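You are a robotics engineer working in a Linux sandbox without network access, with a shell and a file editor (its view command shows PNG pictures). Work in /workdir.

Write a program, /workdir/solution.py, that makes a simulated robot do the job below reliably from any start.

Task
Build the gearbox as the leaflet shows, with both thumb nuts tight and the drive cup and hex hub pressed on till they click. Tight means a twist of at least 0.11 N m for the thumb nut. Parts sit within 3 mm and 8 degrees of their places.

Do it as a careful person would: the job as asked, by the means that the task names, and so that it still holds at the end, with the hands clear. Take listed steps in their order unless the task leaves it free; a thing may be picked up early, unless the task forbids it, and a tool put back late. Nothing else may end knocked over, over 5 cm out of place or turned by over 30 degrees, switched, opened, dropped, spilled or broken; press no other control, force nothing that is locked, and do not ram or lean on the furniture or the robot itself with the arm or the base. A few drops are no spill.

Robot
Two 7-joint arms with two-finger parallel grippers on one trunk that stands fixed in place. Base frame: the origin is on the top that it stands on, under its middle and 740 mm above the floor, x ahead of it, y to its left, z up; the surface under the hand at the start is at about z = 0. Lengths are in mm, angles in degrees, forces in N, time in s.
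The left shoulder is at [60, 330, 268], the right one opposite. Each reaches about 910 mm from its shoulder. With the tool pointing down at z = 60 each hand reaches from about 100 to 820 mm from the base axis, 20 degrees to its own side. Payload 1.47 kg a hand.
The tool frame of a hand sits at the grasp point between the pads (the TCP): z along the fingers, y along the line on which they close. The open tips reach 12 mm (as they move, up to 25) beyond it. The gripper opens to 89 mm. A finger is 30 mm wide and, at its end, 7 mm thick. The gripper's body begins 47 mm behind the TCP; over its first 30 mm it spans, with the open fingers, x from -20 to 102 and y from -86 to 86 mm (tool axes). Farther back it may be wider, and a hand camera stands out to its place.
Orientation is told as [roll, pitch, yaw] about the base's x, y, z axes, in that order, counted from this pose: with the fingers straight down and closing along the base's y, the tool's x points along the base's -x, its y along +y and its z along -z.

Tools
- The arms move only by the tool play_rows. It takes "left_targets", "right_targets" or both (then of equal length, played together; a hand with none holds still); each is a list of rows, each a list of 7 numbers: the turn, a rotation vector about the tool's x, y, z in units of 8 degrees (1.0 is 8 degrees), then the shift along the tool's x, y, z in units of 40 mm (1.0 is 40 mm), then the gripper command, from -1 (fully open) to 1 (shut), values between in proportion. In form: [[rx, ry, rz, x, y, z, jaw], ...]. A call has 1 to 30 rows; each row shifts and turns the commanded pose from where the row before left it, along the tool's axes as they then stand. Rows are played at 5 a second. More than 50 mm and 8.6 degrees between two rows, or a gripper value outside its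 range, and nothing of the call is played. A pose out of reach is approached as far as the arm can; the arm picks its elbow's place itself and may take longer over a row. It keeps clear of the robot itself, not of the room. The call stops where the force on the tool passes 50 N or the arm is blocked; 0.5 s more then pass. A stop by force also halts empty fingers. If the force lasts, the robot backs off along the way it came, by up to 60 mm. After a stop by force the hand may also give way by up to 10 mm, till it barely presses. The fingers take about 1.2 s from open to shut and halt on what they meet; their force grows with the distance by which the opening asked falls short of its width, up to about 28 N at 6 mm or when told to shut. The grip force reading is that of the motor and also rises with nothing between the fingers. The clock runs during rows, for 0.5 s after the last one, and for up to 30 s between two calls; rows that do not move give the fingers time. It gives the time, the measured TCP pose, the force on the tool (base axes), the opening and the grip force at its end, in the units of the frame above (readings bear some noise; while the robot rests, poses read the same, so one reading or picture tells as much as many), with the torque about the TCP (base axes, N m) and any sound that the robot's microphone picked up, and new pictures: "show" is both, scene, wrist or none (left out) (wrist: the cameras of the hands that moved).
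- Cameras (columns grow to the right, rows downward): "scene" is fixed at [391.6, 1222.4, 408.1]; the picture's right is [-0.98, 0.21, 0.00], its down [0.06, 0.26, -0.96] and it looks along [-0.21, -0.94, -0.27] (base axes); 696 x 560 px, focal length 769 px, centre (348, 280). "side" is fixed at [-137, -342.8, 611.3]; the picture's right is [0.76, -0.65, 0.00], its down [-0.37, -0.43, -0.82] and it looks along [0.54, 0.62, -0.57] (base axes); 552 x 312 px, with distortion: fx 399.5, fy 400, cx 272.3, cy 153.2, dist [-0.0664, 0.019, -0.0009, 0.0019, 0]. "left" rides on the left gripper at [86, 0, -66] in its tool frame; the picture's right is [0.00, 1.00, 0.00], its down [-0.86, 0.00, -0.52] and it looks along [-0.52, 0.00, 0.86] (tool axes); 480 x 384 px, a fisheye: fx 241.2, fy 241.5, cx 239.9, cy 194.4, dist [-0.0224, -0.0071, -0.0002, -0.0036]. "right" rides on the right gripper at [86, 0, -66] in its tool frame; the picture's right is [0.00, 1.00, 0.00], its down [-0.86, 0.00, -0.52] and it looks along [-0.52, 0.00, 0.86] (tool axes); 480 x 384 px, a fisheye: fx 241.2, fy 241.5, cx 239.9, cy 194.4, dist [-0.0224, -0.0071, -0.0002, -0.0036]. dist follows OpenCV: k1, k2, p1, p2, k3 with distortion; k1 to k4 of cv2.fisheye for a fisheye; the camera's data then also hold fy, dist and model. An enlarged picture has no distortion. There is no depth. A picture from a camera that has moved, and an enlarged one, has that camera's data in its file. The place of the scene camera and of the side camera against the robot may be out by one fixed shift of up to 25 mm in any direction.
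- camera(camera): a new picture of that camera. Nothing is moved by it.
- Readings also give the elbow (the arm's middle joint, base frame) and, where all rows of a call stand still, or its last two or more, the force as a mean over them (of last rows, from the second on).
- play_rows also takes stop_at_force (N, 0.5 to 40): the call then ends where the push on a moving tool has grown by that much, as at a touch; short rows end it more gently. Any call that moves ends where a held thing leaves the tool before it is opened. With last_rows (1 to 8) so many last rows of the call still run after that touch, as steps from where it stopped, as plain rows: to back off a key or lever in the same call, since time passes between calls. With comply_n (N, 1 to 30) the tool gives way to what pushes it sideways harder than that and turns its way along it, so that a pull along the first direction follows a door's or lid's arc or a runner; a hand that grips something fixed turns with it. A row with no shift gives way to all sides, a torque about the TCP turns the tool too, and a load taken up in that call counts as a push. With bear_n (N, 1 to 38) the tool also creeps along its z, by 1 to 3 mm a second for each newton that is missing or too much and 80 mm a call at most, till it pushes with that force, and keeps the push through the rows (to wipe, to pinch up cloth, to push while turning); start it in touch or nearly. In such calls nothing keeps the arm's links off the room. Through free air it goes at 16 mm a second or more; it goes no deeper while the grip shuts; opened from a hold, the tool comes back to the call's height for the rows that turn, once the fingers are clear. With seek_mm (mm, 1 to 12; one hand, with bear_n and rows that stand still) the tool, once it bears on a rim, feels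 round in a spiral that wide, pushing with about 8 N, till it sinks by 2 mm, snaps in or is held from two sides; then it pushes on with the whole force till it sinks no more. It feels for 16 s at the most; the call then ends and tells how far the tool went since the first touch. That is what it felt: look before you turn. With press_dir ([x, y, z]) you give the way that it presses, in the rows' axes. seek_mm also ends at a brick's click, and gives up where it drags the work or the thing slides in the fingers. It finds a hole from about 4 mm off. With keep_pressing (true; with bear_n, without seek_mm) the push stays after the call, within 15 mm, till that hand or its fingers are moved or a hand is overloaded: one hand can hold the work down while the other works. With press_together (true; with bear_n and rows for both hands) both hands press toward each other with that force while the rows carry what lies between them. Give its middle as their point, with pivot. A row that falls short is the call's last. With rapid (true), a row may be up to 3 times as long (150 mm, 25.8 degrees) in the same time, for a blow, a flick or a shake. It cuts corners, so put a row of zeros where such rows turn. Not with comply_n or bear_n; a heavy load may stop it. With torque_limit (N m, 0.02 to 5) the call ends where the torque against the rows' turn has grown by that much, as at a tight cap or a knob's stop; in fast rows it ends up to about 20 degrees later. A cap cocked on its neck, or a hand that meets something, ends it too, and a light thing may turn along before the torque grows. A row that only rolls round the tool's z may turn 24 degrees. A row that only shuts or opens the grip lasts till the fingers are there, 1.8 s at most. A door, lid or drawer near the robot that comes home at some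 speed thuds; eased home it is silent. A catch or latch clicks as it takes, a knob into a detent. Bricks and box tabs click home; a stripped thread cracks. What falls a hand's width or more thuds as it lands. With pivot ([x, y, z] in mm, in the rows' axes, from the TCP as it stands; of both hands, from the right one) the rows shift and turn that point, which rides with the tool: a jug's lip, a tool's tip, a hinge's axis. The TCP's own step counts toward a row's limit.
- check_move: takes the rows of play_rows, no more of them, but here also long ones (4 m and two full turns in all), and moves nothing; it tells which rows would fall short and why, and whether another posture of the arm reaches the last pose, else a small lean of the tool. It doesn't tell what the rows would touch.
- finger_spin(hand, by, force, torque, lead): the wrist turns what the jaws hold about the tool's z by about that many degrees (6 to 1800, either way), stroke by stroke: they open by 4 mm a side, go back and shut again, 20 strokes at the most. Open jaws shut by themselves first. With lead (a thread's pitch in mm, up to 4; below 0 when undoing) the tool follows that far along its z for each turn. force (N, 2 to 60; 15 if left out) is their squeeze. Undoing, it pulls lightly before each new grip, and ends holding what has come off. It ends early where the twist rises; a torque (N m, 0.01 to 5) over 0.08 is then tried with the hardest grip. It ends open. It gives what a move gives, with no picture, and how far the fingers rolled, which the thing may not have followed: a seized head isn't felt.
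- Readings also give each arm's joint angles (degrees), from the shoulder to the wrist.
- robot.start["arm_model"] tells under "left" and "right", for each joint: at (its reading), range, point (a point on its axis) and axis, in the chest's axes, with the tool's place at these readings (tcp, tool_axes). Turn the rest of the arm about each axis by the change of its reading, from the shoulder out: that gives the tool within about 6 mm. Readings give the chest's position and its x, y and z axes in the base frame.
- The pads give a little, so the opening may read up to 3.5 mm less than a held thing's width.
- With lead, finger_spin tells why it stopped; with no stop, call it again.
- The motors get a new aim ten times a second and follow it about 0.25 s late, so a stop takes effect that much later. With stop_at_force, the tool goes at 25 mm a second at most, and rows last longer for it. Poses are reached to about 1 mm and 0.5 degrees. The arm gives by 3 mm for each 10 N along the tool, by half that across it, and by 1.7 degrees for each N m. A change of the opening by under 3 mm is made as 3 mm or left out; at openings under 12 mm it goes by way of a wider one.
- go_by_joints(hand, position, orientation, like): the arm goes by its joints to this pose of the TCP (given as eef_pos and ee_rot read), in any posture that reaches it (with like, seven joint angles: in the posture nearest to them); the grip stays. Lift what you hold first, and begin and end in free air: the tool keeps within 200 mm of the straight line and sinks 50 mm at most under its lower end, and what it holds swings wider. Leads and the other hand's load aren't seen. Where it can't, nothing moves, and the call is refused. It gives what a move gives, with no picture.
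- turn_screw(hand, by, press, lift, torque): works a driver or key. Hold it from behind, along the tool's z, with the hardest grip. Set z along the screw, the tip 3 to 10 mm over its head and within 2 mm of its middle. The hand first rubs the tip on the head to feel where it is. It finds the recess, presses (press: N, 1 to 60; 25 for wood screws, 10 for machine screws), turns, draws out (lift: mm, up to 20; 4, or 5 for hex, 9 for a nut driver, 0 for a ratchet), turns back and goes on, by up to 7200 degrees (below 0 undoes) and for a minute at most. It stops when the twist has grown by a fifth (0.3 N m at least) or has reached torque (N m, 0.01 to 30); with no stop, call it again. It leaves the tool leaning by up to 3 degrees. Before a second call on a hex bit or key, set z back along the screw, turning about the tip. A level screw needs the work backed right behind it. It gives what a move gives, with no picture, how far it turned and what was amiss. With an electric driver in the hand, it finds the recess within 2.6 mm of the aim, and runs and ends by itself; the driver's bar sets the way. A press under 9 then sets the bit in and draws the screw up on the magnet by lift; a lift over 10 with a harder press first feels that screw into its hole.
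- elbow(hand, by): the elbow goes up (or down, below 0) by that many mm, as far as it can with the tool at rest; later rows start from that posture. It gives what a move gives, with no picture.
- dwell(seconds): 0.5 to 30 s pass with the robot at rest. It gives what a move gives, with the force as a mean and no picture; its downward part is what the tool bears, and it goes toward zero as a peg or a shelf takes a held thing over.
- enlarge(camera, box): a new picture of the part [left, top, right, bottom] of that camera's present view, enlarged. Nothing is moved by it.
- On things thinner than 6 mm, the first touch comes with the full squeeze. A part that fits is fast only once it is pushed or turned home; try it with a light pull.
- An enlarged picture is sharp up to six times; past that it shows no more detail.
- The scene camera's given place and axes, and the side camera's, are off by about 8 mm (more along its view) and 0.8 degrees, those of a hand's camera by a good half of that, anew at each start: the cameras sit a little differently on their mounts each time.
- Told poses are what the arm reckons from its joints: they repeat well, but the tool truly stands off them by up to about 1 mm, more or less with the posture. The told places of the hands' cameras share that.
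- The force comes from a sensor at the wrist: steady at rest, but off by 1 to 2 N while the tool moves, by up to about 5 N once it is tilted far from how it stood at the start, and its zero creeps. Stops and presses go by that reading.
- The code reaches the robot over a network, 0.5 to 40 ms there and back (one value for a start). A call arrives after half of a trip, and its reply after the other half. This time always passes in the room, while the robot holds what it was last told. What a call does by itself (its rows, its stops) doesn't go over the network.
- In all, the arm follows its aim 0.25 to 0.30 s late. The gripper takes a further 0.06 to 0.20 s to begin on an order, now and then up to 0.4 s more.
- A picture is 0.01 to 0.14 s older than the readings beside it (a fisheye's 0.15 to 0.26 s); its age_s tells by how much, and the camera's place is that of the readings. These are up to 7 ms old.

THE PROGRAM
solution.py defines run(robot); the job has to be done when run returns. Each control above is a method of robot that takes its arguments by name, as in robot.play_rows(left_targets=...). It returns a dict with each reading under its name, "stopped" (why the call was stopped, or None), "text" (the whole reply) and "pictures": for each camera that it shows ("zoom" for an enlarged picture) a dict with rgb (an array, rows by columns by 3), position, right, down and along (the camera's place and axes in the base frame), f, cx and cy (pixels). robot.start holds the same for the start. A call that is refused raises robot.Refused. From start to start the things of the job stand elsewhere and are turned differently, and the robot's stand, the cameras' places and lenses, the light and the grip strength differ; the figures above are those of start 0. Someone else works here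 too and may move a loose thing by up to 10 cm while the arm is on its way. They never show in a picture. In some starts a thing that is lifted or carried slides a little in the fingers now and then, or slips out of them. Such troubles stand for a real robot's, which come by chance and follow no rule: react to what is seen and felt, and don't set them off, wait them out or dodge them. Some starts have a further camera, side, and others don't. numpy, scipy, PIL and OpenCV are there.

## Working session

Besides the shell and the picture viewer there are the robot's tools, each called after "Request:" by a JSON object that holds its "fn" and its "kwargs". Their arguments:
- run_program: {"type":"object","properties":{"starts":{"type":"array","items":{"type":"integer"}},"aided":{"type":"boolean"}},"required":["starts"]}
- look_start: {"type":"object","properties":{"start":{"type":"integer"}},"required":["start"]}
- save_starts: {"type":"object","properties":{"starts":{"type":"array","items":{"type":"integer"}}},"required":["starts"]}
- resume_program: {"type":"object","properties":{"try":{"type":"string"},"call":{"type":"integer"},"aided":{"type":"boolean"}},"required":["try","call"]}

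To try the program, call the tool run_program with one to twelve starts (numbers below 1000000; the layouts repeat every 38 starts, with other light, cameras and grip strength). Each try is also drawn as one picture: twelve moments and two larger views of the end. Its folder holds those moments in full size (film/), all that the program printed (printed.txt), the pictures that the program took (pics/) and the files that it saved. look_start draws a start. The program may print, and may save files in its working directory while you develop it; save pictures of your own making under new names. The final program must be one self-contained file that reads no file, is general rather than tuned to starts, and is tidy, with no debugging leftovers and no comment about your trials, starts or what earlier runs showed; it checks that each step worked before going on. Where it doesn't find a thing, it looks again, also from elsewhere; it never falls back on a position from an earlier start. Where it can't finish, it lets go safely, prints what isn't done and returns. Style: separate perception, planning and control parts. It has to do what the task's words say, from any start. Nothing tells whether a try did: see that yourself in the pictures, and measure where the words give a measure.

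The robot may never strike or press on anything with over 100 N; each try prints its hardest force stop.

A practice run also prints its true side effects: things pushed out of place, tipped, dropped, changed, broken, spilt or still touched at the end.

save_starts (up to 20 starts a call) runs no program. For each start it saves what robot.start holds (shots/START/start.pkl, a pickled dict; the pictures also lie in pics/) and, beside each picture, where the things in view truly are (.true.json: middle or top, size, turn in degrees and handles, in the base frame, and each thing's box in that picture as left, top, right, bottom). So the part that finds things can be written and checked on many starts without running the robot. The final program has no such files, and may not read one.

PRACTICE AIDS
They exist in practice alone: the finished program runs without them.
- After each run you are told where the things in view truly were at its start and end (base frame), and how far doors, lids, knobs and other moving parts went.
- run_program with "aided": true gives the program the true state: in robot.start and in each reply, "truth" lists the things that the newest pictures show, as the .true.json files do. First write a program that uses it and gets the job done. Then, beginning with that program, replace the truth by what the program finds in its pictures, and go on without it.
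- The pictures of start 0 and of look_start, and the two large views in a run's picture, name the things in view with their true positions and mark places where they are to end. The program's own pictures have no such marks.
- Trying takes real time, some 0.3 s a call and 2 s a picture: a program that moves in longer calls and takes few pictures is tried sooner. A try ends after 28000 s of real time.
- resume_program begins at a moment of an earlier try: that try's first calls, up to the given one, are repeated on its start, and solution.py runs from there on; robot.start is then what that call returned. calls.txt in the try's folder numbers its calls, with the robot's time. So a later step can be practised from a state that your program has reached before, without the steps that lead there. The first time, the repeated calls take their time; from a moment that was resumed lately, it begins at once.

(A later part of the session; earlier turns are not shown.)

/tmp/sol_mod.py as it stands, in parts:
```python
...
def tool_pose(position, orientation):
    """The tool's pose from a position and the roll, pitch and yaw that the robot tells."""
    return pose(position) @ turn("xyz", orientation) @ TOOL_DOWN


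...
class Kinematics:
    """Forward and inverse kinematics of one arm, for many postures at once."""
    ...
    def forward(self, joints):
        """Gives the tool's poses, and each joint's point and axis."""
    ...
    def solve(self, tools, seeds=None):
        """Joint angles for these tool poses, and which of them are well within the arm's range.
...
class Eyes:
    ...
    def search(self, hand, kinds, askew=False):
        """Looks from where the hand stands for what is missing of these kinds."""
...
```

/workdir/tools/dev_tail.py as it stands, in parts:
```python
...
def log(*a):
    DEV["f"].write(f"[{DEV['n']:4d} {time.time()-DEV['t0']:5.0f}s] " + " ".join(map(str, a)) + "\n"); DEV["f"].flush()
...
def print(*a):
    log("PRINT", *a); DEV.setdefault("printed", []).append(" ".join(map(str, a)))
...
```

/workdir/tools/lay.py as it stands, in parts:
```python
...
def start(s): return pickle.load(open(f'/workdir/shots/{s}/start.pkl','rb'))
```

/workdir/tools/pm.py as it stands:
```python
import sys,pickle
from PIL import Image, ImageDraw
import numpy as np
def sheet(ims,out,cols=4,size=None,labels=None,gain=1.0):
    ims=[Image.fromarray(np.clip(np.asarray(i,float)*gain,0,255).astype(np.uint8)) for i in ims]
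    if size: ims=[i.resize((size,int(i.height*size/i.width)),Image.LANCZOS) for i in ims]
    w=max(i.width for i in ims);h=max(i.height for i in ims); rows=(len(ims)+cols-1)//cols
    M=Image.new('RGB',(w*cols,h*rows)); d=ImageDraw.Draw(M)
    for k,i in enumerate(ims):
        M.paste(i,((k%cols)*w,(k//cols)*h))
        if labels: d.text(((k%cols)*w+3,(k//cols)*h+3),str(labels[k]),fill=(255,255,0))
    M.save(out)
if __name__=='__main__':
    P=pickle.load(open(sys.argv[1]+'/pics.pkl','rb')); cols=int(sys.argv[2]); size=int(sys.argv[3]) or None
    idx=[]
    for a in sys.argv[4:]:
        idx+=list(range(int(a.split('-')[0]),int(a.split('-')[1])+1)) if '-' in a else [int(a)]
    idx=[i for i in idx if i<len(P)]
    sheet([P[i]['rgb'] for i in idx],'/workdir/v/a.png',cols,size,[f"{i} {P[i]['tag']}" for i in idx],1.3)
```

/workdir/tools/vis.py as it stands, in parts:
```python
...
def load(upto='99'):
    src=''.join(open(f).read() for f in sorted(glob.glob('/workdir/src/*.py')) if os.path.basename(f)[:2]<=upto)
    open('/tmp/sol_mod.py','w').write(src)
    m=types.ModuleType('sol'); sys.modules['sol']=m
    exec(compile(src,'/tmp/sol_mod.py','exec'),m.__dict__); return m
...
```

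```bash
cd /workdir && cat src/15_kit.py src/17_body.py src/27_bench.py
```

```text
@dataclass(frozen=True)
class Colour:
    """Ranges of hue (degrees), saturation, and brightness against the bench around."""
    hue: tuple
    saturation: tuple
    brightness: tuple

    def likeness(self, rgb, around):
        """From 0 to 1: how well each pixel has this colour, given the grey of the bench around it."""
        def within(values, bounds, softness):
            return np.clip(1 + np.minimum(values - bounds[0], bounds[1] - values) / softness, 0, 1)

        hue, saturation, _ = cv2.split(cv2.cvtColor(rgb / 255, cv2.COLOR_RGB2HSV))
        middle = np.mean(self.hue)
        return (within(middle + wrap(hue - middle), self.hue, 10) * within(saturation, self.saturation, 0.1)
                * within(rgb.mean(axis=2) / (around + 0.5), self.brightness, 0.25))


@dataclass(frozen=True)
class Section:
    """A stretch of a part that can be gripped, with the heights and yaws that the pads may have."""
    foot: float
    top: float
    width: float
    heights: tuple
    cost: float = 0.0
    x: float = 0.0
    yaws: tuple = (0,)


@dataclass(frozen=True, eq=False)
class Kind:
    """A kind of part.

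    plain is its shape without fine detail. It looks the same after a turn by period, and if it
    is round, its turn does not matter. rests are the tilts at which it can lie on a flat top.
    """
    name: str
    colour: Colour
    shape: Shape
    plain: Shape
    period: float = 0.0
    round: bool = True
    rests: tuple = (0,)
    sections: tuple = ()
    count: int = 1

    @cached_property
    def heart(self):
        """The middle of its wide pieces, where its colour shows most."""
        solids = self.plain.solids
        return np.average([(*solid.at, (solid.foot + solid.top) / 2) for solid in solids], axis=0,
                          weights=[solid.radius ** 4 * (solid.top - solid.foot) for solid in solids])

    @cached_property
    def flesh(self):
        """Points on it and inside it."""
        return np.vstack([self.heart + (self.plain.hull - self.heart) * scale
                          for scale in ((1, 1, 1), (0.5, 0.5, 1), (0.5, 0.5, 0))])

    def resting(self, tilt, yaw, heart):
        """Its pose at this tilt and yaw, on the level and with its heart above this point."""
        turned = turn("yz", (tilt, yaw))
        lowest = apply(turned, self.shape.hull)[:, 2].min()
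        return pose(np.subtract(heart, np.r_[apply(turned, self.heart)[:2], lowest])) @ turned


def gear(name, colour, length, wheels, rests, sections):
    core = [Column(4, 0, length, (1, 1)), Column(6, 6.5, 27.1)]
    shape = Shape(core + [Column(toothed(teeth), foot, top) for teeth, foot, top in wheels])
    plain = Shape(core + [Column(0.625 * teeth + 0.7, foot, top) for teeth, foot, top in wheels])
    return Kind(name, colour, shape, plain, 360 / wheels[0][0], rests=rests, sections=sections)


def simple(name, colour, shape, **more):
    return Kind(name, colour, shape, shape, **more)


IN, MIDDLE, OUT = AXES = (-31.25, 0.0, 31.25)
STUDS = (-60.0, 66.1)
PEGS = [(x, y) for x in (-42, 0, 42) for y in (-21, 21)]
RACK_SHOULDER = 13.0
LOBES = [(-50.95, 18.1), (0.1, 28.15), (31.3, 29.15), (58.4, 17.0)]
OUTLINE = hull_of([(x, 0, radius) for x, radius in LOBES])
ORANGE = Colour((6, 28), (0.55, 1), (1.2, 9))

BASE = simple(
    "base", Colour((165, 225), (0.05, 0.3), (1.35, 9)),
    Shape([Column(OUTLINE, 0, 10, (0, 0.5))]
          + [Column(2.45, 10, 53.9, (0, 0.95), (x, 0)) for x in STUDS],
          [Column(11.16, 5, 10, (0, 0.8), (x, 0)) for x in AXES]),
    round=False, sections=(Section(0, 10, 57.5, (6.5,), 0, 15, (0, 180)),
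                           *(Section(10, 53, 4.9, (24,), 3, x, range(0, 360, 20)) for x in STUDS)))
COVER = simple(
    "cover", Colour((185, 225), (0.6, 1), (0.8, 9)),
    Shape([Column(OUTLINE, 0, 33, (0, 0.5))],
          [Column(11.2, 27.6, 33, (0, 0.8), (x, 0)) for x in AXES]
          + [Column(5.1, 25.2, 27.7, at=(x, 0)) for x in AXES]
          + [Column(2.8, 25.2, 33, (0, 0.85), (x, 0)) for x in STUDS]
          + [Column(hull_of([(x, 0, radius - 3) for x, radius in LOBES]), -0.01, 25.21)]),
    round=False, sections=(Section(0, 33, 57.5, (20,), 0, 15, (0, 180)),))
BEARING = simple(
    "bearing", Colour((-25, 35), (0.1, 0.55), (1.2, 9)),
    Shape([Column(11, 0, 7, (0.5, 0.5))], [Column(4, 0, 7, (0.7, 0.7))],
          [ring(radius, z) for radius in (6.25, 9.35) for z in (0, 7)]),
    rests=(0, 90), sections=(Section(0, 7, 22, (7,)),), count=6)
INPUT = gear("input gear", Colour((42, 70), (0.45, 1), (0.8, 9)), 55, [(16, 8.4, 16.4)],
             (0, 101), (Section(28, 55, 8, (44, 36)), Section(17, 27, 12, (22.5,), 0.5)))
CLUSTER = gear("cluster gear", Colour((0, 360), (0, 0.17), (1.4, 9)), 42,
               [(34, 8.4, 16.4), (14, 16.4, 25.4)], (0, 26, 127),
               (Section(28, 42, 8, (34, 38)), Section(8.4, 16.4, 43, (12.4,), 2.0)))
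OUTPUT = gear("output gear", Colour((115, 162), (0.45, 1), (0.8, 9)), 55, [(36, 17.4, 25.4)],
              (0, 40, 125), (Section(28, 55, 8, (44, 36)), Section(17.4, 25.4, 45.5, (21.4,), 2.0)))
NUT = simple(
    "thumb nut", Colour((35, 65), (0.35, 0.9), (1.1, 9)),
    Shape([Column(5.3, 0, 4), Column(8.65, 4, 13, (0.2, 0.45))], [Column(2.8, 0, 13, (0.5, 0.5))]),
    rests=(0, 180, 90), sections=(Section(4, 13, 17.7, (9, 6.5, 4)),), count=2)
CUP_GROOVES = [ring(7.9, z) for z in (16.4, 19.7)]
CUP = Kind(
    "drive cup", Colour((-28, 2), (0.55, 1), (0.5, 9)),
    Shape([Column(7.9, 0, 26, (0.3, 0.3))],
          [Column(4.14, 0, 12, (0.9, 0)), Column(box(9, 2.15), 19.9, 26.01)],
          CUP_GROOVES + [upright_line(corner, 20, 26) for corner in box(7.6, 2.15)]),
    Shape([Column(7.9, 0, 26, (0.3, 0.3))], [Column(4.14, 0, 12, (0.9, 0))], CUP_GROOVES),
    180, rests=(0, 90, 180), sections=(Section(0, 26, 15.8, (19, 13, 8)),))
HUB = simple(
    "hex hub", Colour((0, 360), (0, 1), (0, 0.6)),
    Shape([Column(7.9, 0, 16, (0.3, 0)), Column(polygon(6, 9.75)[::-1, ::-1], 16, 24, (0.5, 0.5))],
          [Column(4.14, 0, 12, (0.9, 0))]),
    period=60, rests=(0, 88, 180),
    sections=(Section(16, 24, 19.3, (19,)), Section(0, 16, 15.8, (8,), 1.0)))
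BEARING_RACK = simple(
    "bearing rack", ORANGE,
    Shape([Column(rounded_box(61, 40, 7.5), 0, 6, (0, 0.5))]
          + [Column(7, 6, RACK_SHOULDER, at=peg, drawn=False) for peg in PEGS]
          + [Column(3.5, RACK_SHOULDER, 17, at=peg, drawn=False) for peg in PEGS]),
    period=180, round=False)
GEAR_RACK = simple("gear rack", ORANGE, Shape([Column(rounded_box(82, 25, 7.5), 0, 11, (0, 0.5))]),
                   period=180, round=False)
KINDS = (COVER, BASE, BEARING_RACK, GEAR_RACK, OUTPUT, CLUSTER, INPUT, CUP, NUT, HUB, BEARING)


@dataclass(frozen=True)
class Seat:
    """A part's place on the base, with the heights of its foot on the way in.

    The part may first touch at meet. The hand lowers it toward lowest, till it pushes with
    force, and may let go once it is under enough. Left alone, it then stays at home.
    """
    name: str
    kind: Kind
    x: float
    meet: float
    enough: float
    lowest: float
    home: float
    force: float = 4.0

    @property
    def highest(self):
        """The height above which a part has not gone in: nuts and caps are still to be driven down."""
        return self.meet - 2 if self.kind in (NUT, CUP, HUB) else self.home + 2.2

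    def pose(self, height=None):
        return shift(self.x, 0, self.home if height is None else height)


AXIS_NAMES = dict(zip(AXES, ("IN", "middle", "OUT")))
LOWER_BEARINGS = [Seat(f"{AXIS_NAMES[x]} bearing in the base", BEARING, x, 10, 8.8, 5.5, 5) for x in AXES]
GEARS = [Seat(kind.name, kind, x, 12, 8, 5, 5.5) for kind, x in zip((INPUT, CLUSTER, OUTPUT), AXES)]
LID = Seat("cover", COVER, 0, 35.5, 13, 9.5, 10, 6.0)
NUTS = [Seat(f"{end} thumb nut", NUT, x, 54, 51.5, 47, 47.6, 3.0) for end, x in zip(("IN", "OUT"), STUDS)]
UPPER_BEARINGS = [Seat(f"{AXIS_NAMES[x]} bearing in the cover", BEARING, x, 47.5 if x == MIDDLE else 60.5,
                       41.8, 38.5, 37.6) for x in AXES]
CAPS = [Seat(kind.name, kind, x, 60.5, 56, 50, 51, 6.0) for kind, x in ((CUP, IN), (HUB, OUT))]
SEATS = LOWER_BEARINGS + GEARS + [LID] + NUTS + UPPER_BEARINGS + CAPS
NUT_SEATED, NUT_PITCH, NUT_TWIST = 43.0, 0.8, 0.11
CAP_PRESSED = 44.6

LEAFLET_WIDTH = 420.0
LEAFLET = Shape([Column([(0, 0), (196, 0), (196, 150), (140, 268), (132, 268)],
                        -LEAFLET_WIDTH / 2, LEAFLET_WIDTH / 2)])


# ======================================================================================
# The robot's body
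# ======================================================================================

OPEN = 88.8
LINK_RADIUS = 62.0
JOINT_MARGINS = (10, 10, 10, 3, 10, 10, 8)
PAD_HALF_WIDTH, PAD_LENGTH = 15.0, 36.0
FINGER = Shape([Column(box(16, 3.5), 0, 42, at=(0, 3.5)), Column(box(8, 3.5), 8.5, 50, at=(0, 10))])
TRUNK = [Obstacle(Shape([Column(55, 0, 85)]), slack=3), Obstacle(Block((-105, -35, 80), (62, 35, 120)), slack=3),
         Obstacle(Block((-200, -35, 120), (25, 35, 700)), slack=3)]
ARM_STAND = Shape([Column(63, 0, 9), Column(48, 9, 160), Column(66, 160, 330), Column(box(32, 24), 9, 75, at=(-70, 0))])


def tip_reach(width):
    """How far the fingertips stand beyond the TCP at this opening."""
    return np.sqrt(55.0 ** 2 - (width / 2 - 8.9) ** 2) - 30.04


def fingers(tool, width):
    """Both fingers, each as a shape with its pose."""
    finger = shift(0, -width / 2, tip_reach(width)) @ turn("x", 180)
    return [(FINGER, tool @ turn("z", side) @ finger) for side in (0, 180)]


@cache
def hand_balls(opening, closing_to=None):
    """Balls that fill the hand, in the tool's frame, with the tips as far out as they will come."""
    tip, pad = tip_reach(opening if closing_to is None else closing_to), opening / 2
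    finger = ([(x, pad + y, tip - 1, 1, 1) for x in (-14, 14) for y in (1, 6)]
              + [(x, pad + 3.5, tip - z, 3.5, 1) for x in (-11.5, -4, 4, 11.5) for z in (3.5, 11, 22, 36)]
              + [(x, pad + 9.5, tip - z, 4, 1) for x in (-4, 4) for z in (12.5, 22, 32)]
              + [(0, pad + 12, tip - 52, 17, 2), (0, 37 + 0.33 * opening, -45, 20, 4),
                 (0, 22, -72, 30, 4), (0, 16, -105, 38, 5), (0, 16, -135, 38, 5)])
    camera = [(92, 0, -68, 22, 5), (70, 0, -95, 10, 5), (50, 0, -120, 10, 5)]
    wrist = [(-46, 0, -95, 24, 5), (0, 0, -170, 45, 8), (0, 0, -210, 45, 8), (0, 0, -247, 45, 8)]
    rows = np.vstack([finger, np.multiply(finger, (1, -1, 1, 1, 1)), camera, wrist])
    return Balls(rows[:, :3], rows[:, 3], rows[:, 4])


class Kinematics:
    """Forward and inverse kinematics of one arm, for many postures at once."""

    def __init__(self, model, chest):
        self.zero = np.array(model["at"], float)
        self.low, self.high = np.array(model["range"], float).T + np.outer((1, -1), JOINT_MARGINS)
        self.points = np.array(model["point"], float) + chest
        self.axes = unit(model["axis"])
        tool_axes = Rotation.from_matrix(np.array(model["tool_axes"]).T).as_matrix()
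        self.tool = pose(np.array(model["tcp"]) + chest, tool_axes)
        self.shoulder = self.points[0]
        self.sense = np.sign(self.axes[0, 2])
        self.skew = np.array([np.cross(np.eye(3), axis) for axis in self.axes])
        self.stand = Obstacle(ARM_STAND, shift(*self.shoulder[:2]), 2.0)

    def forward(self, joints):
        """Gives the tool's poses, and each joint's point and axis."""
        change = np.radians(np.atleast_2d(joints) - self.zero)
        count = len(change)
        rotation, offset = np.tile(np.eye(3), (count, 1, 1)), np.zeros((count, 3))
        points, axes = np.empty((count, 7, 3)), np.empty((count, 7, 3))
        for i, skew in enumerate(self.skew):
            points[:, i] = rotation @ self.points[i] + offset
            axes[:, i] = rotation @ self.axes[i]
            angle = change[:, i, None, None]
            rotation = rotation @ (np.eye(3) + np.sin(angle) * skew + (1 - np.cos(angle)) * (skew @ skew))
            offset = points[:, i] - rotation @ self.points[i]
        motion = np.tile(np.eye(4), (count, 1, 1))
        motion[:, :3, :3], motion[:, :3, 3] = rotation, offset
        return motion @ self.tool, points, axes

    def solve(self, tools, seeds=None):
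        """Joint angles for these tool poses, and which of them are well within the arm's range.

        The elbow stays as in the seeds, or upright, unless the last joint would pass its end.
        """
        joints, solved = self.converge(tools, self.elbow_up(tools) if seeds is None else seeds, 2)
        for swivel, side in itertools.product((0, 60, -60), (1, -1)):
            cramped = np.flatnonzero(~solved & (np.abs(joints[:, 6]) > self.high[6]))
            if len(cramped):
                swung = joints[cramped] + (-swivel, 0, swivel, 0, 0, 0, 0)
                swung[:, 6] = side * np.sign((joints if seeds is None else np.array(seeds))[cramped, 6]) * (self.high[6] - 1)
                swung, better = self.converge(tools[cramped], swung, 6)
                joints[cramped[better]], solved[cramped[better]] = swung[better], True
        return joints, solved

    def converge(self, tools, seeds, fixed):
        """Newton's method from these seeds, with one joint held still."""
        joints = np.array(seeds, float)
        free, lever = np.delete(np.arange(7), fixed), 200.0
        miss = np.full(len(joints), np.inf)
        busy = np.arange(len(joints))
        for _ in range(20):
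            if not len(busy):
                break
            now, points, axes = self.forward(joints[busy])
            twist = Rotation.from_matrix(tools[busy, :3, :3] @ now[:, :3, :3].transpose(0, 2, 1)).as_rotvec()
            error = np.c_[tools[busy, :3, 3] - now[:, :3, 3], lever * twist]
            miss[busy] = np.linalg.norm(error, axis=1)
            jacobian = np.concatenate([np.cross(axes, now[:, None, :3, 3] - points), lever * axes], axis=2)[:, free]
            normal = jacobian @ jacobian.transpose(0, 2, 1) + 25.0 * np.eye(6)
            step = np.degrees(np.linalg.solve(normal, jacobian @ error[..., None])[..., 0])
            joints[busy[:, None], free] += step / np.maximum(1, np.abs(step).max(axis=1, keepdims=True) / 35)
            busy = busy[miss[busy] > 0.2]
        joints[:, ::2] = wrap(joints[:, ::2])
        stretch = np.linalg.norm(self.forward(joints)[1][:, 5] - self.shoulder, axis=1)
        return joints, (miss < 1.0) & (self.slack(joints) > 0) & (stretch < 635) & (np.abs(joints[:, 2]) < 110)

    def elbow_up(self, tools):
        """Postures from which to solve for these tool poses."""
        wrist = tools[:, :3, 3] - 247 * tools[:, :3, 2] - self.shoulder
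        bearing = np.degrees(np.arctan2(wrist[:, 1], wrist[:, 0]))
        yaw = np.degrees(np.arctan2(-tools[:, 0, 1], tools[:, 1, 1]))
        joints = np.tile([0.0, 10.0, 0.0, 115.0, 0.0, 55.0, 0.0], (len(tools), 1))
        joints[:, 0] = self.sense * bearing
        joints[:, 6] = wrap(self.sense * (bearing - yaw) - 180)
        return joints

    def slack(self, joints):
        """How far the joint that is nearest to the end of its safe range stands from it."""
        return np.minimum(joints - self.low, self.high - joints).min(axis=-1)

    def links(self, joints):
        """Balls that fill the upper arm, and balls that fill the forearm with the elbow."""
        _, points, axes = self.forward(joints)
        upper = [points[:, 0] + back * self.sense * axes[:, 2] for back in (0, 100, 200)]
        fore = [points[:, 5] - back * self.sense * axes[:, 4] for back in (0, 70, 140, 210, 280)]
        return (Balls(np.stack(upper, axis=1), np.array([100.0, 70, 65]), np.full(3, 10.0)),
                Balls(np.stack(fore + [points[:, 3]], axis=1), np.array([60.0, 50, 50, 50, 55, 80]),
                      np.full(6, 10.0)))

    def body(self, joints, tool, width):
        """The whole arm with its hand, as an obstacle."""
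        upper, fore = self.links(joints)
        return Obstacle(upper + fore + hand_balls(round(width)).at(tool[None]))


SURE, CERTAIN = 0.4, 0.56


@dataclass(eq=False)
class Thing:
    """A loose thing on the bench, and how well it matched the picture in which it was found."""
    kind: Kind
    pose: np.ndarray
    score: float = 1.0


class Bench:
    """What is known of the bench: the loose things, the leaflets, and what is built on the base."""

    def __init__(self):
        self.things, self.ghosts, self.leaflets = [], [], []
        self.built = {}
        self.assembly = BASE
        self.span = None

    @property
    def base(self):
        return next(iter(self.all(BASE)), None)

    def all(self, kind):
        return [thing for thing in self.things if thing.kind is kind]

    def model(self, kind):
        """The kind as it now looks: the base bears what is built on it."""
        return self.assembly if kind is BASE else kind

    def heart(self, thing):
        return apply(thing.pose, self.model(thing.kind).heart)

    def missing(self, kind):
        return kind.count - len(self.all(kind)) - sum(seat.kind is kind for seat in self.built)

    def build(self, seat, height):
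        """Notes the height of the foot of the part in this seat, or with None that it is empty."""
        self.built = {other: z for other, z in {**self.built, seat: height}.items() if z is not None}
        stack = self.stack()
        self.assembly = replace(BASE, shape=stack, plain=stack, colour=(COVER if LID in self.built else BASE).colour)

    def adopt(self, seat):
        """Notes a loose part as built in if it already stands in this seat, and tells whether one does."""
        for thing in self.all(seat.kind):
            found = inverse(self.base.pose @ seat.pose(0)) @ thing.pose
            if np.hypot(*found[:2, 3]) < 2 and seat.home - 8 < found[2, 3] < seat.highest and tilt_of(found) < 6:
                self.things.remove(thing)
                self.build(seat, seat.home)
                return True
        return False

    def stack(self, without=None):
        """The shape of the base with the parts on it; those that can lean or turn are not drawn."""
        left_out = [without] + LOWER_BEARINGS * (LID in self.built)
        return Stack([(BASE.shape, np.zeros(3), True)]
                     + [(seat.kind.plain, seat.pose(z)[:3, 3], seat.kind in (BEARING, COVER))
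                        for seat, z in self.built.items() if seat not in left_out])

    def note_span(self):
        """Notes the stretch of the bench that the kit takes up."""
        ys = [self.heart(thing)[1] for thing in self.things] + list(self.span or ())
        self.span = (min(ys), max(ys))

    def supports(self, kind, eye, point):
        """The heights on which a part that is seen along this line may rest."""
        if kind is BASE or not kind.sections:
            return [0.0]
        heights, floor = {0.0, RACK_SHOULDER * (kind is BEARING)}, 0.0
        for thing in self.things:
            if not thing.kind.round and thing.kind is not kind and tilt_of(thing.pose) < 5:
                for solid in self.model(thing.kind).plain.solids:
                    inset = solid.inset(apply(inverse(thing.pose), on_ray(eye, point, solid.top + 5)))
                    if solid.radius > 5.5 and inset > -6:
                        heights.add(solid.top)
                        floor = max(floor, solid.top * (inset > 10))
        heights = {height for height in heights if height >= floor}
        for seat in SEATS if self.base else ():
            place = (self.base.pose @ seat.pose())[:3, 3]
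            if seat.kind is kind and distance(on_ray(eye, point, seat.home + kind.heart[2]), place) < 12 + kind.heart[2]:
                heights.add(seat.home)
        return sorted(heights, reverse=True)

    def misfit(self, kind, where):
        """How far a part at this pose would stick into something else, or float above everything."""
        points = apply(where, kind.flesh)
        return abs(np.max([-points[:, 2]] + [self.model(thing.kind).plain.depth(apply(inverse(thing.pose), points))
                                             for thing in self.things if thing.kind is not kind]))

    def note(self, thing):
        """Notes a thing that was seen, unless it is known. Where one proved false, it takes a better match."""
        def are_there(things):
            return sum(other.kind is thing.kind and distance(self.heart(other), self.heart(thing)) < thing.kind.shape.size
                       for other in things)

        built = [Thing(seat.kind, self.base.pose @ seat.pose(z)) for seat, z in self.built.items() if self.base]
        needed = min(SURE + 0.06 * are_there(self.ghosts), CERTAIN)
        if self.missing(thing.kind) and not are_there(self.things + built) and thing.score > needed:
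            self.things.append(thing)

    def forget(self, thing):
        self.things.remove(thing)
        self.ghosts.append(thing)

    def near(self, thing, kinds):
        """The other things of these kinds that stand close to a thing."""
        hull = apply(thing.pose, thing.kind.plain.hull)
        return [other for other in self.things if other.kind in kinds and other is not thing
                and Obstacle(other.kind.plain, other.pose).gap(hull, np.inf).min() < 25]

    def loose(self, without=None):
        return [Obstacle(self.model(thing.kind).plain, thing.pose, 0.0 if thing.kind is BASE else 1.0)
                for thing in self.things if thing is not without]

    def furniture(self):
        return [Obstacle(LEAFLET, leaflet, 6.0) for leaflet in self.leaflets] + TRUNK

    def unknown(self):
        """The room that the hands keep out of, since no picture has shown it to be empty."""
        far = 1500.0
        low, high = self.span or ((self.heart(self.base)[1] + way * 60 for way in (-1, 1)) if self.base else (0, 0))
        blocks = [((-far, high + 110, 0), (far, far, 145)), ((-far, -far, 0), (far, low - 160, 145)),
                  ((-far, -far, 0), (far, min(-455, low - 450), far)), ((735, -far, 0), (far, far, far))]
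        if not self.span:
            blocks.append(((-far, -far, 0), (far, far, 70 if self.base else 145)))
        if not self.leaflets:
            blocks.append(((425, -far, 0), (far, far, 280)))
        return [Obstacle(Block(*corners)) for corners in blocks]
```

```bash
cd /workdir && grep -n "STEP tighten" runs/023_start47/log.txt | head -2; awk '/STEP tighten/{f=1} f' runs/023_start47/log.txt | head -12 | cut -c1-420; cat tools/m2.sh; wc -l tools/*.py; sed -n 1,200p tools/mock.py | head -150
```

```text
212:[ 201   357s] STEP tighten the IN thumb nut
[ 201   357s] STEP tighten the IN thumb nut
[ 202   358s]     play_ r 1  [284.5 -79.4 155.6] [  -0.8  -29.7 -179.6] w 18.9 F [-0.4 -0.4 -0.8] Tz 0.02 1s  
[ 203   359s] REFUSED go_by_joints {'hand': 'right', 'position': [164.85979889930545, -110.85851919115092, 144.27336205738487], 'orientation': [0.24538979749138012, 60.60617995613939, -65.0845123879203], 'like': [12.093792417645858, -37.00341177192428, 0.0, 177.96701282863881, 61.798895686271436, 74.8044699223292, -140.5709121424853]} it found no way there; nothing moved
[ 203   359s] PRINT tighten the IN thumb nut: a move of the right arm was refused: it found no way there; nothing moved
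[ 204   359s] REFUSED go_by_joints {'hand': 'right', 'position': [164.85979889930545, -110.85851919115092, 144.27336205738487], 'orientation': [0.24538979749138012, 60.60617995613939, -65.0845123879203], 'like': [12.093792417645858, -37.00341177192428, 0.0, 177.96701282863881, 61.798895686271436, 74.8044699223292, -140.5709121424853]} it found no way there; nothing moved
[ 204   359s] PRINT tighten the IN thumb nut: a move of the right arm was refused: it found no way there; nothing moved
[ 205   360s] REFUSED go_by_joints {'hand': 'right', 'position': [164.85979889930545, -110.85851919115092, 144.27336205738487], 'orientation': [0.24538979749138012, 60.60617995613939, -65.0845123879203], 'like': [12.093792417645858, -37.00341177192428, 0.0, 177.96701282863881, 61.798895686271436, 74.8044699223292, -140.5709121424853]} it found no way there; nothing moved
[ 205   360s] PRINT tighten the IN thumb nut: a move of the right arm was refused: it found no way there; nothing moved
[ 206   361s] REFUSED go_by_joints {'hand': 'right', 'position': [164.85979889930545, -110.85851919115092, 144.27336205738487], 'orientation': [0.24538979749138012, 60.60617995613939, -65.0845123879203], 'like': [12.093792417645858, -37.00341177192428, 0.0, 177.96701282863881, 61.798895686271436, 74.8044699223292, -140.5709121424853]} it found no way there; nothing moved
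[ 206   361s] PRINT tighten the IN thumb nut: a move of the right arm was refused: it found no way there; nothing moved
[ 206   361s] GIVEN UP tighten the IN thumb nut
[ 206   361s] STEP take the hands away
cd /workdir; A=(); B=(); k=0; for n in "$@"; do if ((k++%2)); then A+=($n); else B+=($n); fi; done
(python tools/mock.py ${A[@]} > /tmp/m1.txt 2>&1 & python tools/mock.py ${B[@]} > /tmp/m2.txt 2>&1; wait); cut -c1-260 /tmp/m1.txt /tmp/m2.txt | grep -v "^Not done\|^The gearbox\|!! rows" | uniq
  113 tools/dev_tail.py
   51 tools/dimfit.py
   40 tools/drop.py
    4 tools/ed.py
   57 tools/exp_main.py
    8 tools/lay.py
   68 tools/lib0.py
   40 tools/lib1.py
   78 tools/mock.py
   16 tools/mont.py
    9 tools/ov.py
   19 tools/pk.py
   19 tools/pm.py
   51 tools/t_dim.py
   19 tools/t_rec.py
   22 tools/t_spot.py
   23 tools/vis.py
   34 tools/why.py
  671 total
"""Offline check of the planner: a kinematic robot and all-knowing eyes."""
import sys,time; sys.path.insert(0,'/workdir/tools')
from vis import *; from lay import *
S=load(); np.set_printoptions(suppress=True,precision=1,linewidth=200)
N={'gearbox base':S.BASE,'gearbox cover':S.COVER,'input gear':S.INPUT,'cluster gear':S.CLUSTER,'output gear':S.OUTPUT,'thumb nut':S.NUT,'drive cup':S.CUP,'hex hub':S.HUB,'skate bearing':S.BEARING,'bearing rack':S.BEARING_RACK,'gear rack':S.GEAR_RACK}
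def truth(s):
    T=layout(s); out=[]; L=[]
    for t in T:
        k=N.get(t['name'])
        if t['name']=='leaflet': L.append(S.shift(t['centre'][0]-96,t['centre'][1])@S.turn('xz',(90,t['yaw']+90)))
        if not k: continue
        yaw=t['yaw']
        if t['tilt']>5: yaw=np.random.uniform(0,360)
        tilt=min(k.rests,key=lambda r:abs(r-t['tilt']))
        P=k.resting(tilt,yaw,(0,0,t['foot_top_z'][0])); m=S.apply(P,k.shape.middle)
        out.append(S.Thing(k,S.shift(*(np.array(t['centre'][:2])-m[:2]))@P))
    B=[t for t in out if t.kind is S.BEARING]
    if not any(t.kind is S.BEARING_RACK for t in out) and len(B)==6:
        y=[t['yaw'] for t in T if t['name']=='skate bearing'][0]; out.append(S.Thing(S.BEARING_RACK,S.shift(*np.mean([b.pose[:2,3] for b in B],0))@S.turn('z',y)))
    if not L:
        ys=[t.pose[1,3] for t in out]; y=(min(ys)+max(ys))/2; x=max(525,0)
        for dy in (0,60,-60,130,-130):
            P=S.shift(x,y+dy)@S.turn('xz',(90,0))
            if min(S.Obstacle(S.LEAFLET,P).gap(S.apply(t.pose,t.kind.shape.hull),999).min() for t in out)>15: break
        L=[P]
    return out,L
class Robot:
    class Refused(Exception): pass
    def __init__(s,n):
        s.start=start(n); s.K={h:S.Kinematics(s.start['arm_model'][h],np.array(s.start['chest position'])) for h in S.HANDS}
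        s.q={h:np.array(s.start[h+'_joint angles']) for h in S.HANDS}; s.T={h:S.tool_pose(s.start[h+'_eef_pos'],s.start[h+'_ee_rot']) for h in S.HANDS}
        s.w={h:88.8 for h in S.HANDS}; s.want={h:0 for h in S.HANDS}; s.n=0; s.tw=0; s.swings=0
    def reply(s):
        r={'stopped':None,'text':'heard: snap'}; s.n+=1
        for h in S.HANDS: r.update({h+'_eef_pos':s.T[h][:3,3].copy(),h+'_ee_rot':S.orientation_of(s.T[h]),h+'_joint angles':s.q[h].copy(),h+'_grip_width':s.w[h],h+'_ft_torque':[0,0,0]})
        return r
    def camera(s,camera): return s.start
    def dwell(s,seconds): return s.reply()
    def go_by_joints(s,hand,position,orientation,like):
        s.T[hand]=S.tool_pose(position,orientation); s.q[hand]=np.array(like); s.swings+=1; return s.reply()
    def play_rows(s,left_targets=None,right_targets=None,**k):
        h='left' if left_targets else 'right'
        for r in left_targets or right_targets:
            assert np.linalg.norm(r[3:6])*40<=50 and (np.linalg.norm(r[:3])*8<=8.6 or abs(r[2])*8<=24 and abs(r[0])+abs(r[1])<1e-6),r
            s.T[h]=s.T[h]@S.nudge(np.r_[np.array(r[3:6])*40,np.array(r[:3])*8]); s.w[h]=max((1-r[6])*44.4,s.want[h] if r[6]==1 else 0)
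        q,ok=s.K[h].solve(s.T[h][None],s.q[h][None]); s.q[h]=q[0]
        if not ok[0]: print('   !! rows end out of range',h,q[0])
        return s.reply()
def make(n,things=None,verbose=False):
    R=Robot(n); J=S.Job(R); W,L=truth(n); log=[]
    if things: things(W)
    E=J.eyes; B=J.bench
    def search(hand,kinds,askew=False):
        for t in list(W):
            if t.kind in kinds and B.missing(t.kind): B.things.append(t); W.remove(t)
    E.search=search; E.find_leaflets=lambda h:B.leaflets.__setitem__(slice(None),L)
    E.check=E.check_rack=lambda h,t:None; E.sight_base=lambda h:1; E.calibrate=lambda h,s:E.corrections.__setitem__(h,np.eye(4))
    E.check_load=lambda h:J.arms[h].tool@S.inverse(J.arms[h].load.hold.tool)
    E.seated_height=lambda h,seat:{S.NUT:43,S.CUP:44.6,S.HUB:44.6}.get(seat.kind,seat.home)
    c=J.close_on
    def close_on(stop,width,what):
        R.want[stop.hand]=width; log.append(f"{what.split()[-1][:4]}:{stop.hand[0]}{S.leans_of(stop.at.tool[None])[0]:.0f}"); c(stop,width,what); R.want[stop.hand]=0; R.w[stop.hand]=width; R.want[stop.hand]=width
    J.close_on=close_on
    lo=J.lower
    def lower(arm,seat,stop): log[-1]+=f">{S.leans_of(stop.at.tool[None])[0]:.0f}"; return lo(arm,seat,stop)
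    J.lower=lower
    sd=J.set_down
    def set_down(arm,goals=None): sd(arm,goals); log[-1]+=f">REST{S.tilt_of(B.things[-1].pose):.0f}"
    J.set_down=set_down
    def run_down(stop,arc): log.append(f'arc{arc:.0f}'); J.arms[stop.hand].move(stop.at.tool)
    J.run_down=run_down; J.steps=[(n,(lambda s=s:s() or True) if n.startswith('press') else s) for n,s in J.steps]
    return R,J,W,log
if __name__=='__main__':
    for n in map(int,sys.argv[1:] or range(38)):
        np.random.seed(n); R,J,W,log=make(n); t=time.time()
        miss=[k.name for k in S.KINDS if sum(w.kind is k for w in W)<k.count and k.sections]
        if miss: print(n,'truth lacks',miss); continue
        J.run(); print(n,f'{time.time()-t:.0f}s calls {R.n} swings {R.swings}',' '.join(l for l in log if not l.endswith('0>0') or len(l.split(':')[1])>4),flush=True)
```

```bash
cd /workdir && cat tools/vis.py | head -23; cat tools/lay.py; cat tools/ed.py; python - <<'E'
import sys,re,glob; sys.path.insert(0,'tools')
from vis import *; from lay import *
S=load(); st=start(0)
print(st['arm_model']['right']['range'])
K={h:S.Kinematics(st['arm_model'][h],np.array(st['chest position'])) for h in S.HANDS}
rows=[]
for f in glob.glob('runs/02*/log.txt'):
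    for l in open(f):
        m=re.search(r'go_by (\w)\s+\[([^\]]*)\] \[([^\]]*)\]',l)
        if m:
            h='left' if m[1]=='l' else 'right'
            T=S.tool_pose(np.array(m[2].split(),float),np.array(m[3].split(),float))
            q,ok=K[h].solve(T[None]); pts=K[h].forward(q)[1][0]
            rows.append((q[0,3],np.linalg.norm(pts[5]-K[h].shoulder),q[0,1],q[0,4],q[0,5],ok[0]))
rows=np.array(sorted(rows,reverse=True)); np.set_printoptions(suppress=True,precision=0); print(len(rows)); print(rows[:12])
q=np.array([[12.09,-37,0,177.97,61.8,74.8,-140.6]]); T,p,a=K['right'].forward(q); print(p[0], np.linalg.norm(p[0,5]-K['right'].shoulder))
E
```

```text
import sys,pickle,glob,types,os
import numpy as np, cv2
sys.path.insert(0,'/workdir/tools')
from pm import sheet
def load(upto='99'):
    src=''.join(open(f).read() for f in sorted(glob.glob('/workdir/src/*.py')) if os.path.basename(f)[:2]<=upto)
    open('/tmp/sol_mod.py','w').write(src)
    m=types.ModuleType('sol'); sys.modules['sol']=m
    exec(compile(src,'/tmp/sol_mod.py','exec'),m.__dict__); return m
def overlay(S,view,items,zoom=1,blockers=(),gain=1.3):
    im=np.clip(view.rgb*gain,0,255).astype(np.uint8)
    if zoom!=1: im=cv2.resize(im,None,fx=zoom,fy=zoom,interpolation=cv2.INTER_CUBIC)
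    for shape,P in items:
        pts,px,n=S.drawn_edges(view,shape,S.inverse(view.pose)@P,blockers)
        for p in (px+.5)*zoom-.5: cv2.circle(im,tuple(int(round(x*16)) for x in p),10,(255,0,255),-1,cv2.LINE_AA,4)
    return im
def ortho(S,view,P,z,xr,yr,res=8,grid=5):
    X,Y=np.meshgrid(np.arange(*xr,1/res),np.arange(yr[1],yr[0],-1/res))
    im=np.clip(view.sample(view.project(S.apply(P,np.dstack([X,Y,0*X+z]))))*1.3,0,255).astype(np.uint8)
    for x in range(int(np.ceil(xr[0]/grid))*grid,int(xr[1]),grid):
        for y in range(int(np.ceil(yr[0]/grid))*grid,int(yr[1]),grid):
            cv2.circle(im,(int((x-xr[0])*res),int((yr[1]-y)*res)),2 if x%(2*grid)==0 and y%(2*grid)==0 else 1,(255,255,0) if x and y else (255,0,0),-1)
    return im
import pickle,json,glob,numpy as np
def layout(s):
    T=[]
    for f in sorted(glob.glob(f'/workdir/shots/{s}/pics/*.true.json')):
        for t in json.load(open(f))['things']:
            if not any(u['name']==t['name'] and u['centre']==t['centre'] for u in T): T.append(t)
    return T
def start(s): return pickle.load(open(f'/workdir/shots/{s}/start.pkl','rb'))
def sub(f,a,b,n=1):
    f='/workdir/'+f; s=open(f).read(); assert s.count(a)>=1,(f,a); assert n==0 or s.count(a)==n,('many',s.count(a),a); open(f,'w').write(s.replace(a,b))
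def block(f,start,end,new):
    f='/workdir/'+f; s=open(f).read(); assert s.count(start)==1,(s.count(start),start); i=s.index(start); j=s.index(end,i+len(start)) if end else len(s); open(f,'w').write(s[:i]+new+s[j:])
[[-175.0, 175.0], [-116.0, 118.0], [-175.0, 175.0], [-3.0, 181.0], [-175.0, 175.0], [-95.0, 178.0], [-175.0, 175.0]]
367
[[172. 179. -43.  -0.  51.   1.]
 [171. 186. -50.  -0.  59.   1.]
 [170. 190. -45.   0.  55.   1.]
 [169. 194. -38.   0.  48.   1.]
 [169. 197. -35.  12.  58.   1.]
 [169. 198. -36.   0.  77.   1.]
 [168. 202. -29.  -0.  41.   1.]
 [168. 202. -35.  -0.  48.   1.]
 [167. 205. -46.  -0.  59.   1.]
 [167. 208. -33.  -0.  46.   1.]
 [166. 210. -43.  -0.  57.   1.]
 [165. 216. -30.  -0.  45.   1.]]
[[  60. -330.  268.]
 [  60. -330.  268.]
 [-112. -367.  502.]
 [ -71. -358.  533.]
 [ 198. -300.  316.]
 [ 198. -300.  316.]
 [ 219. -229.  218.]] 149.49536886610093
```

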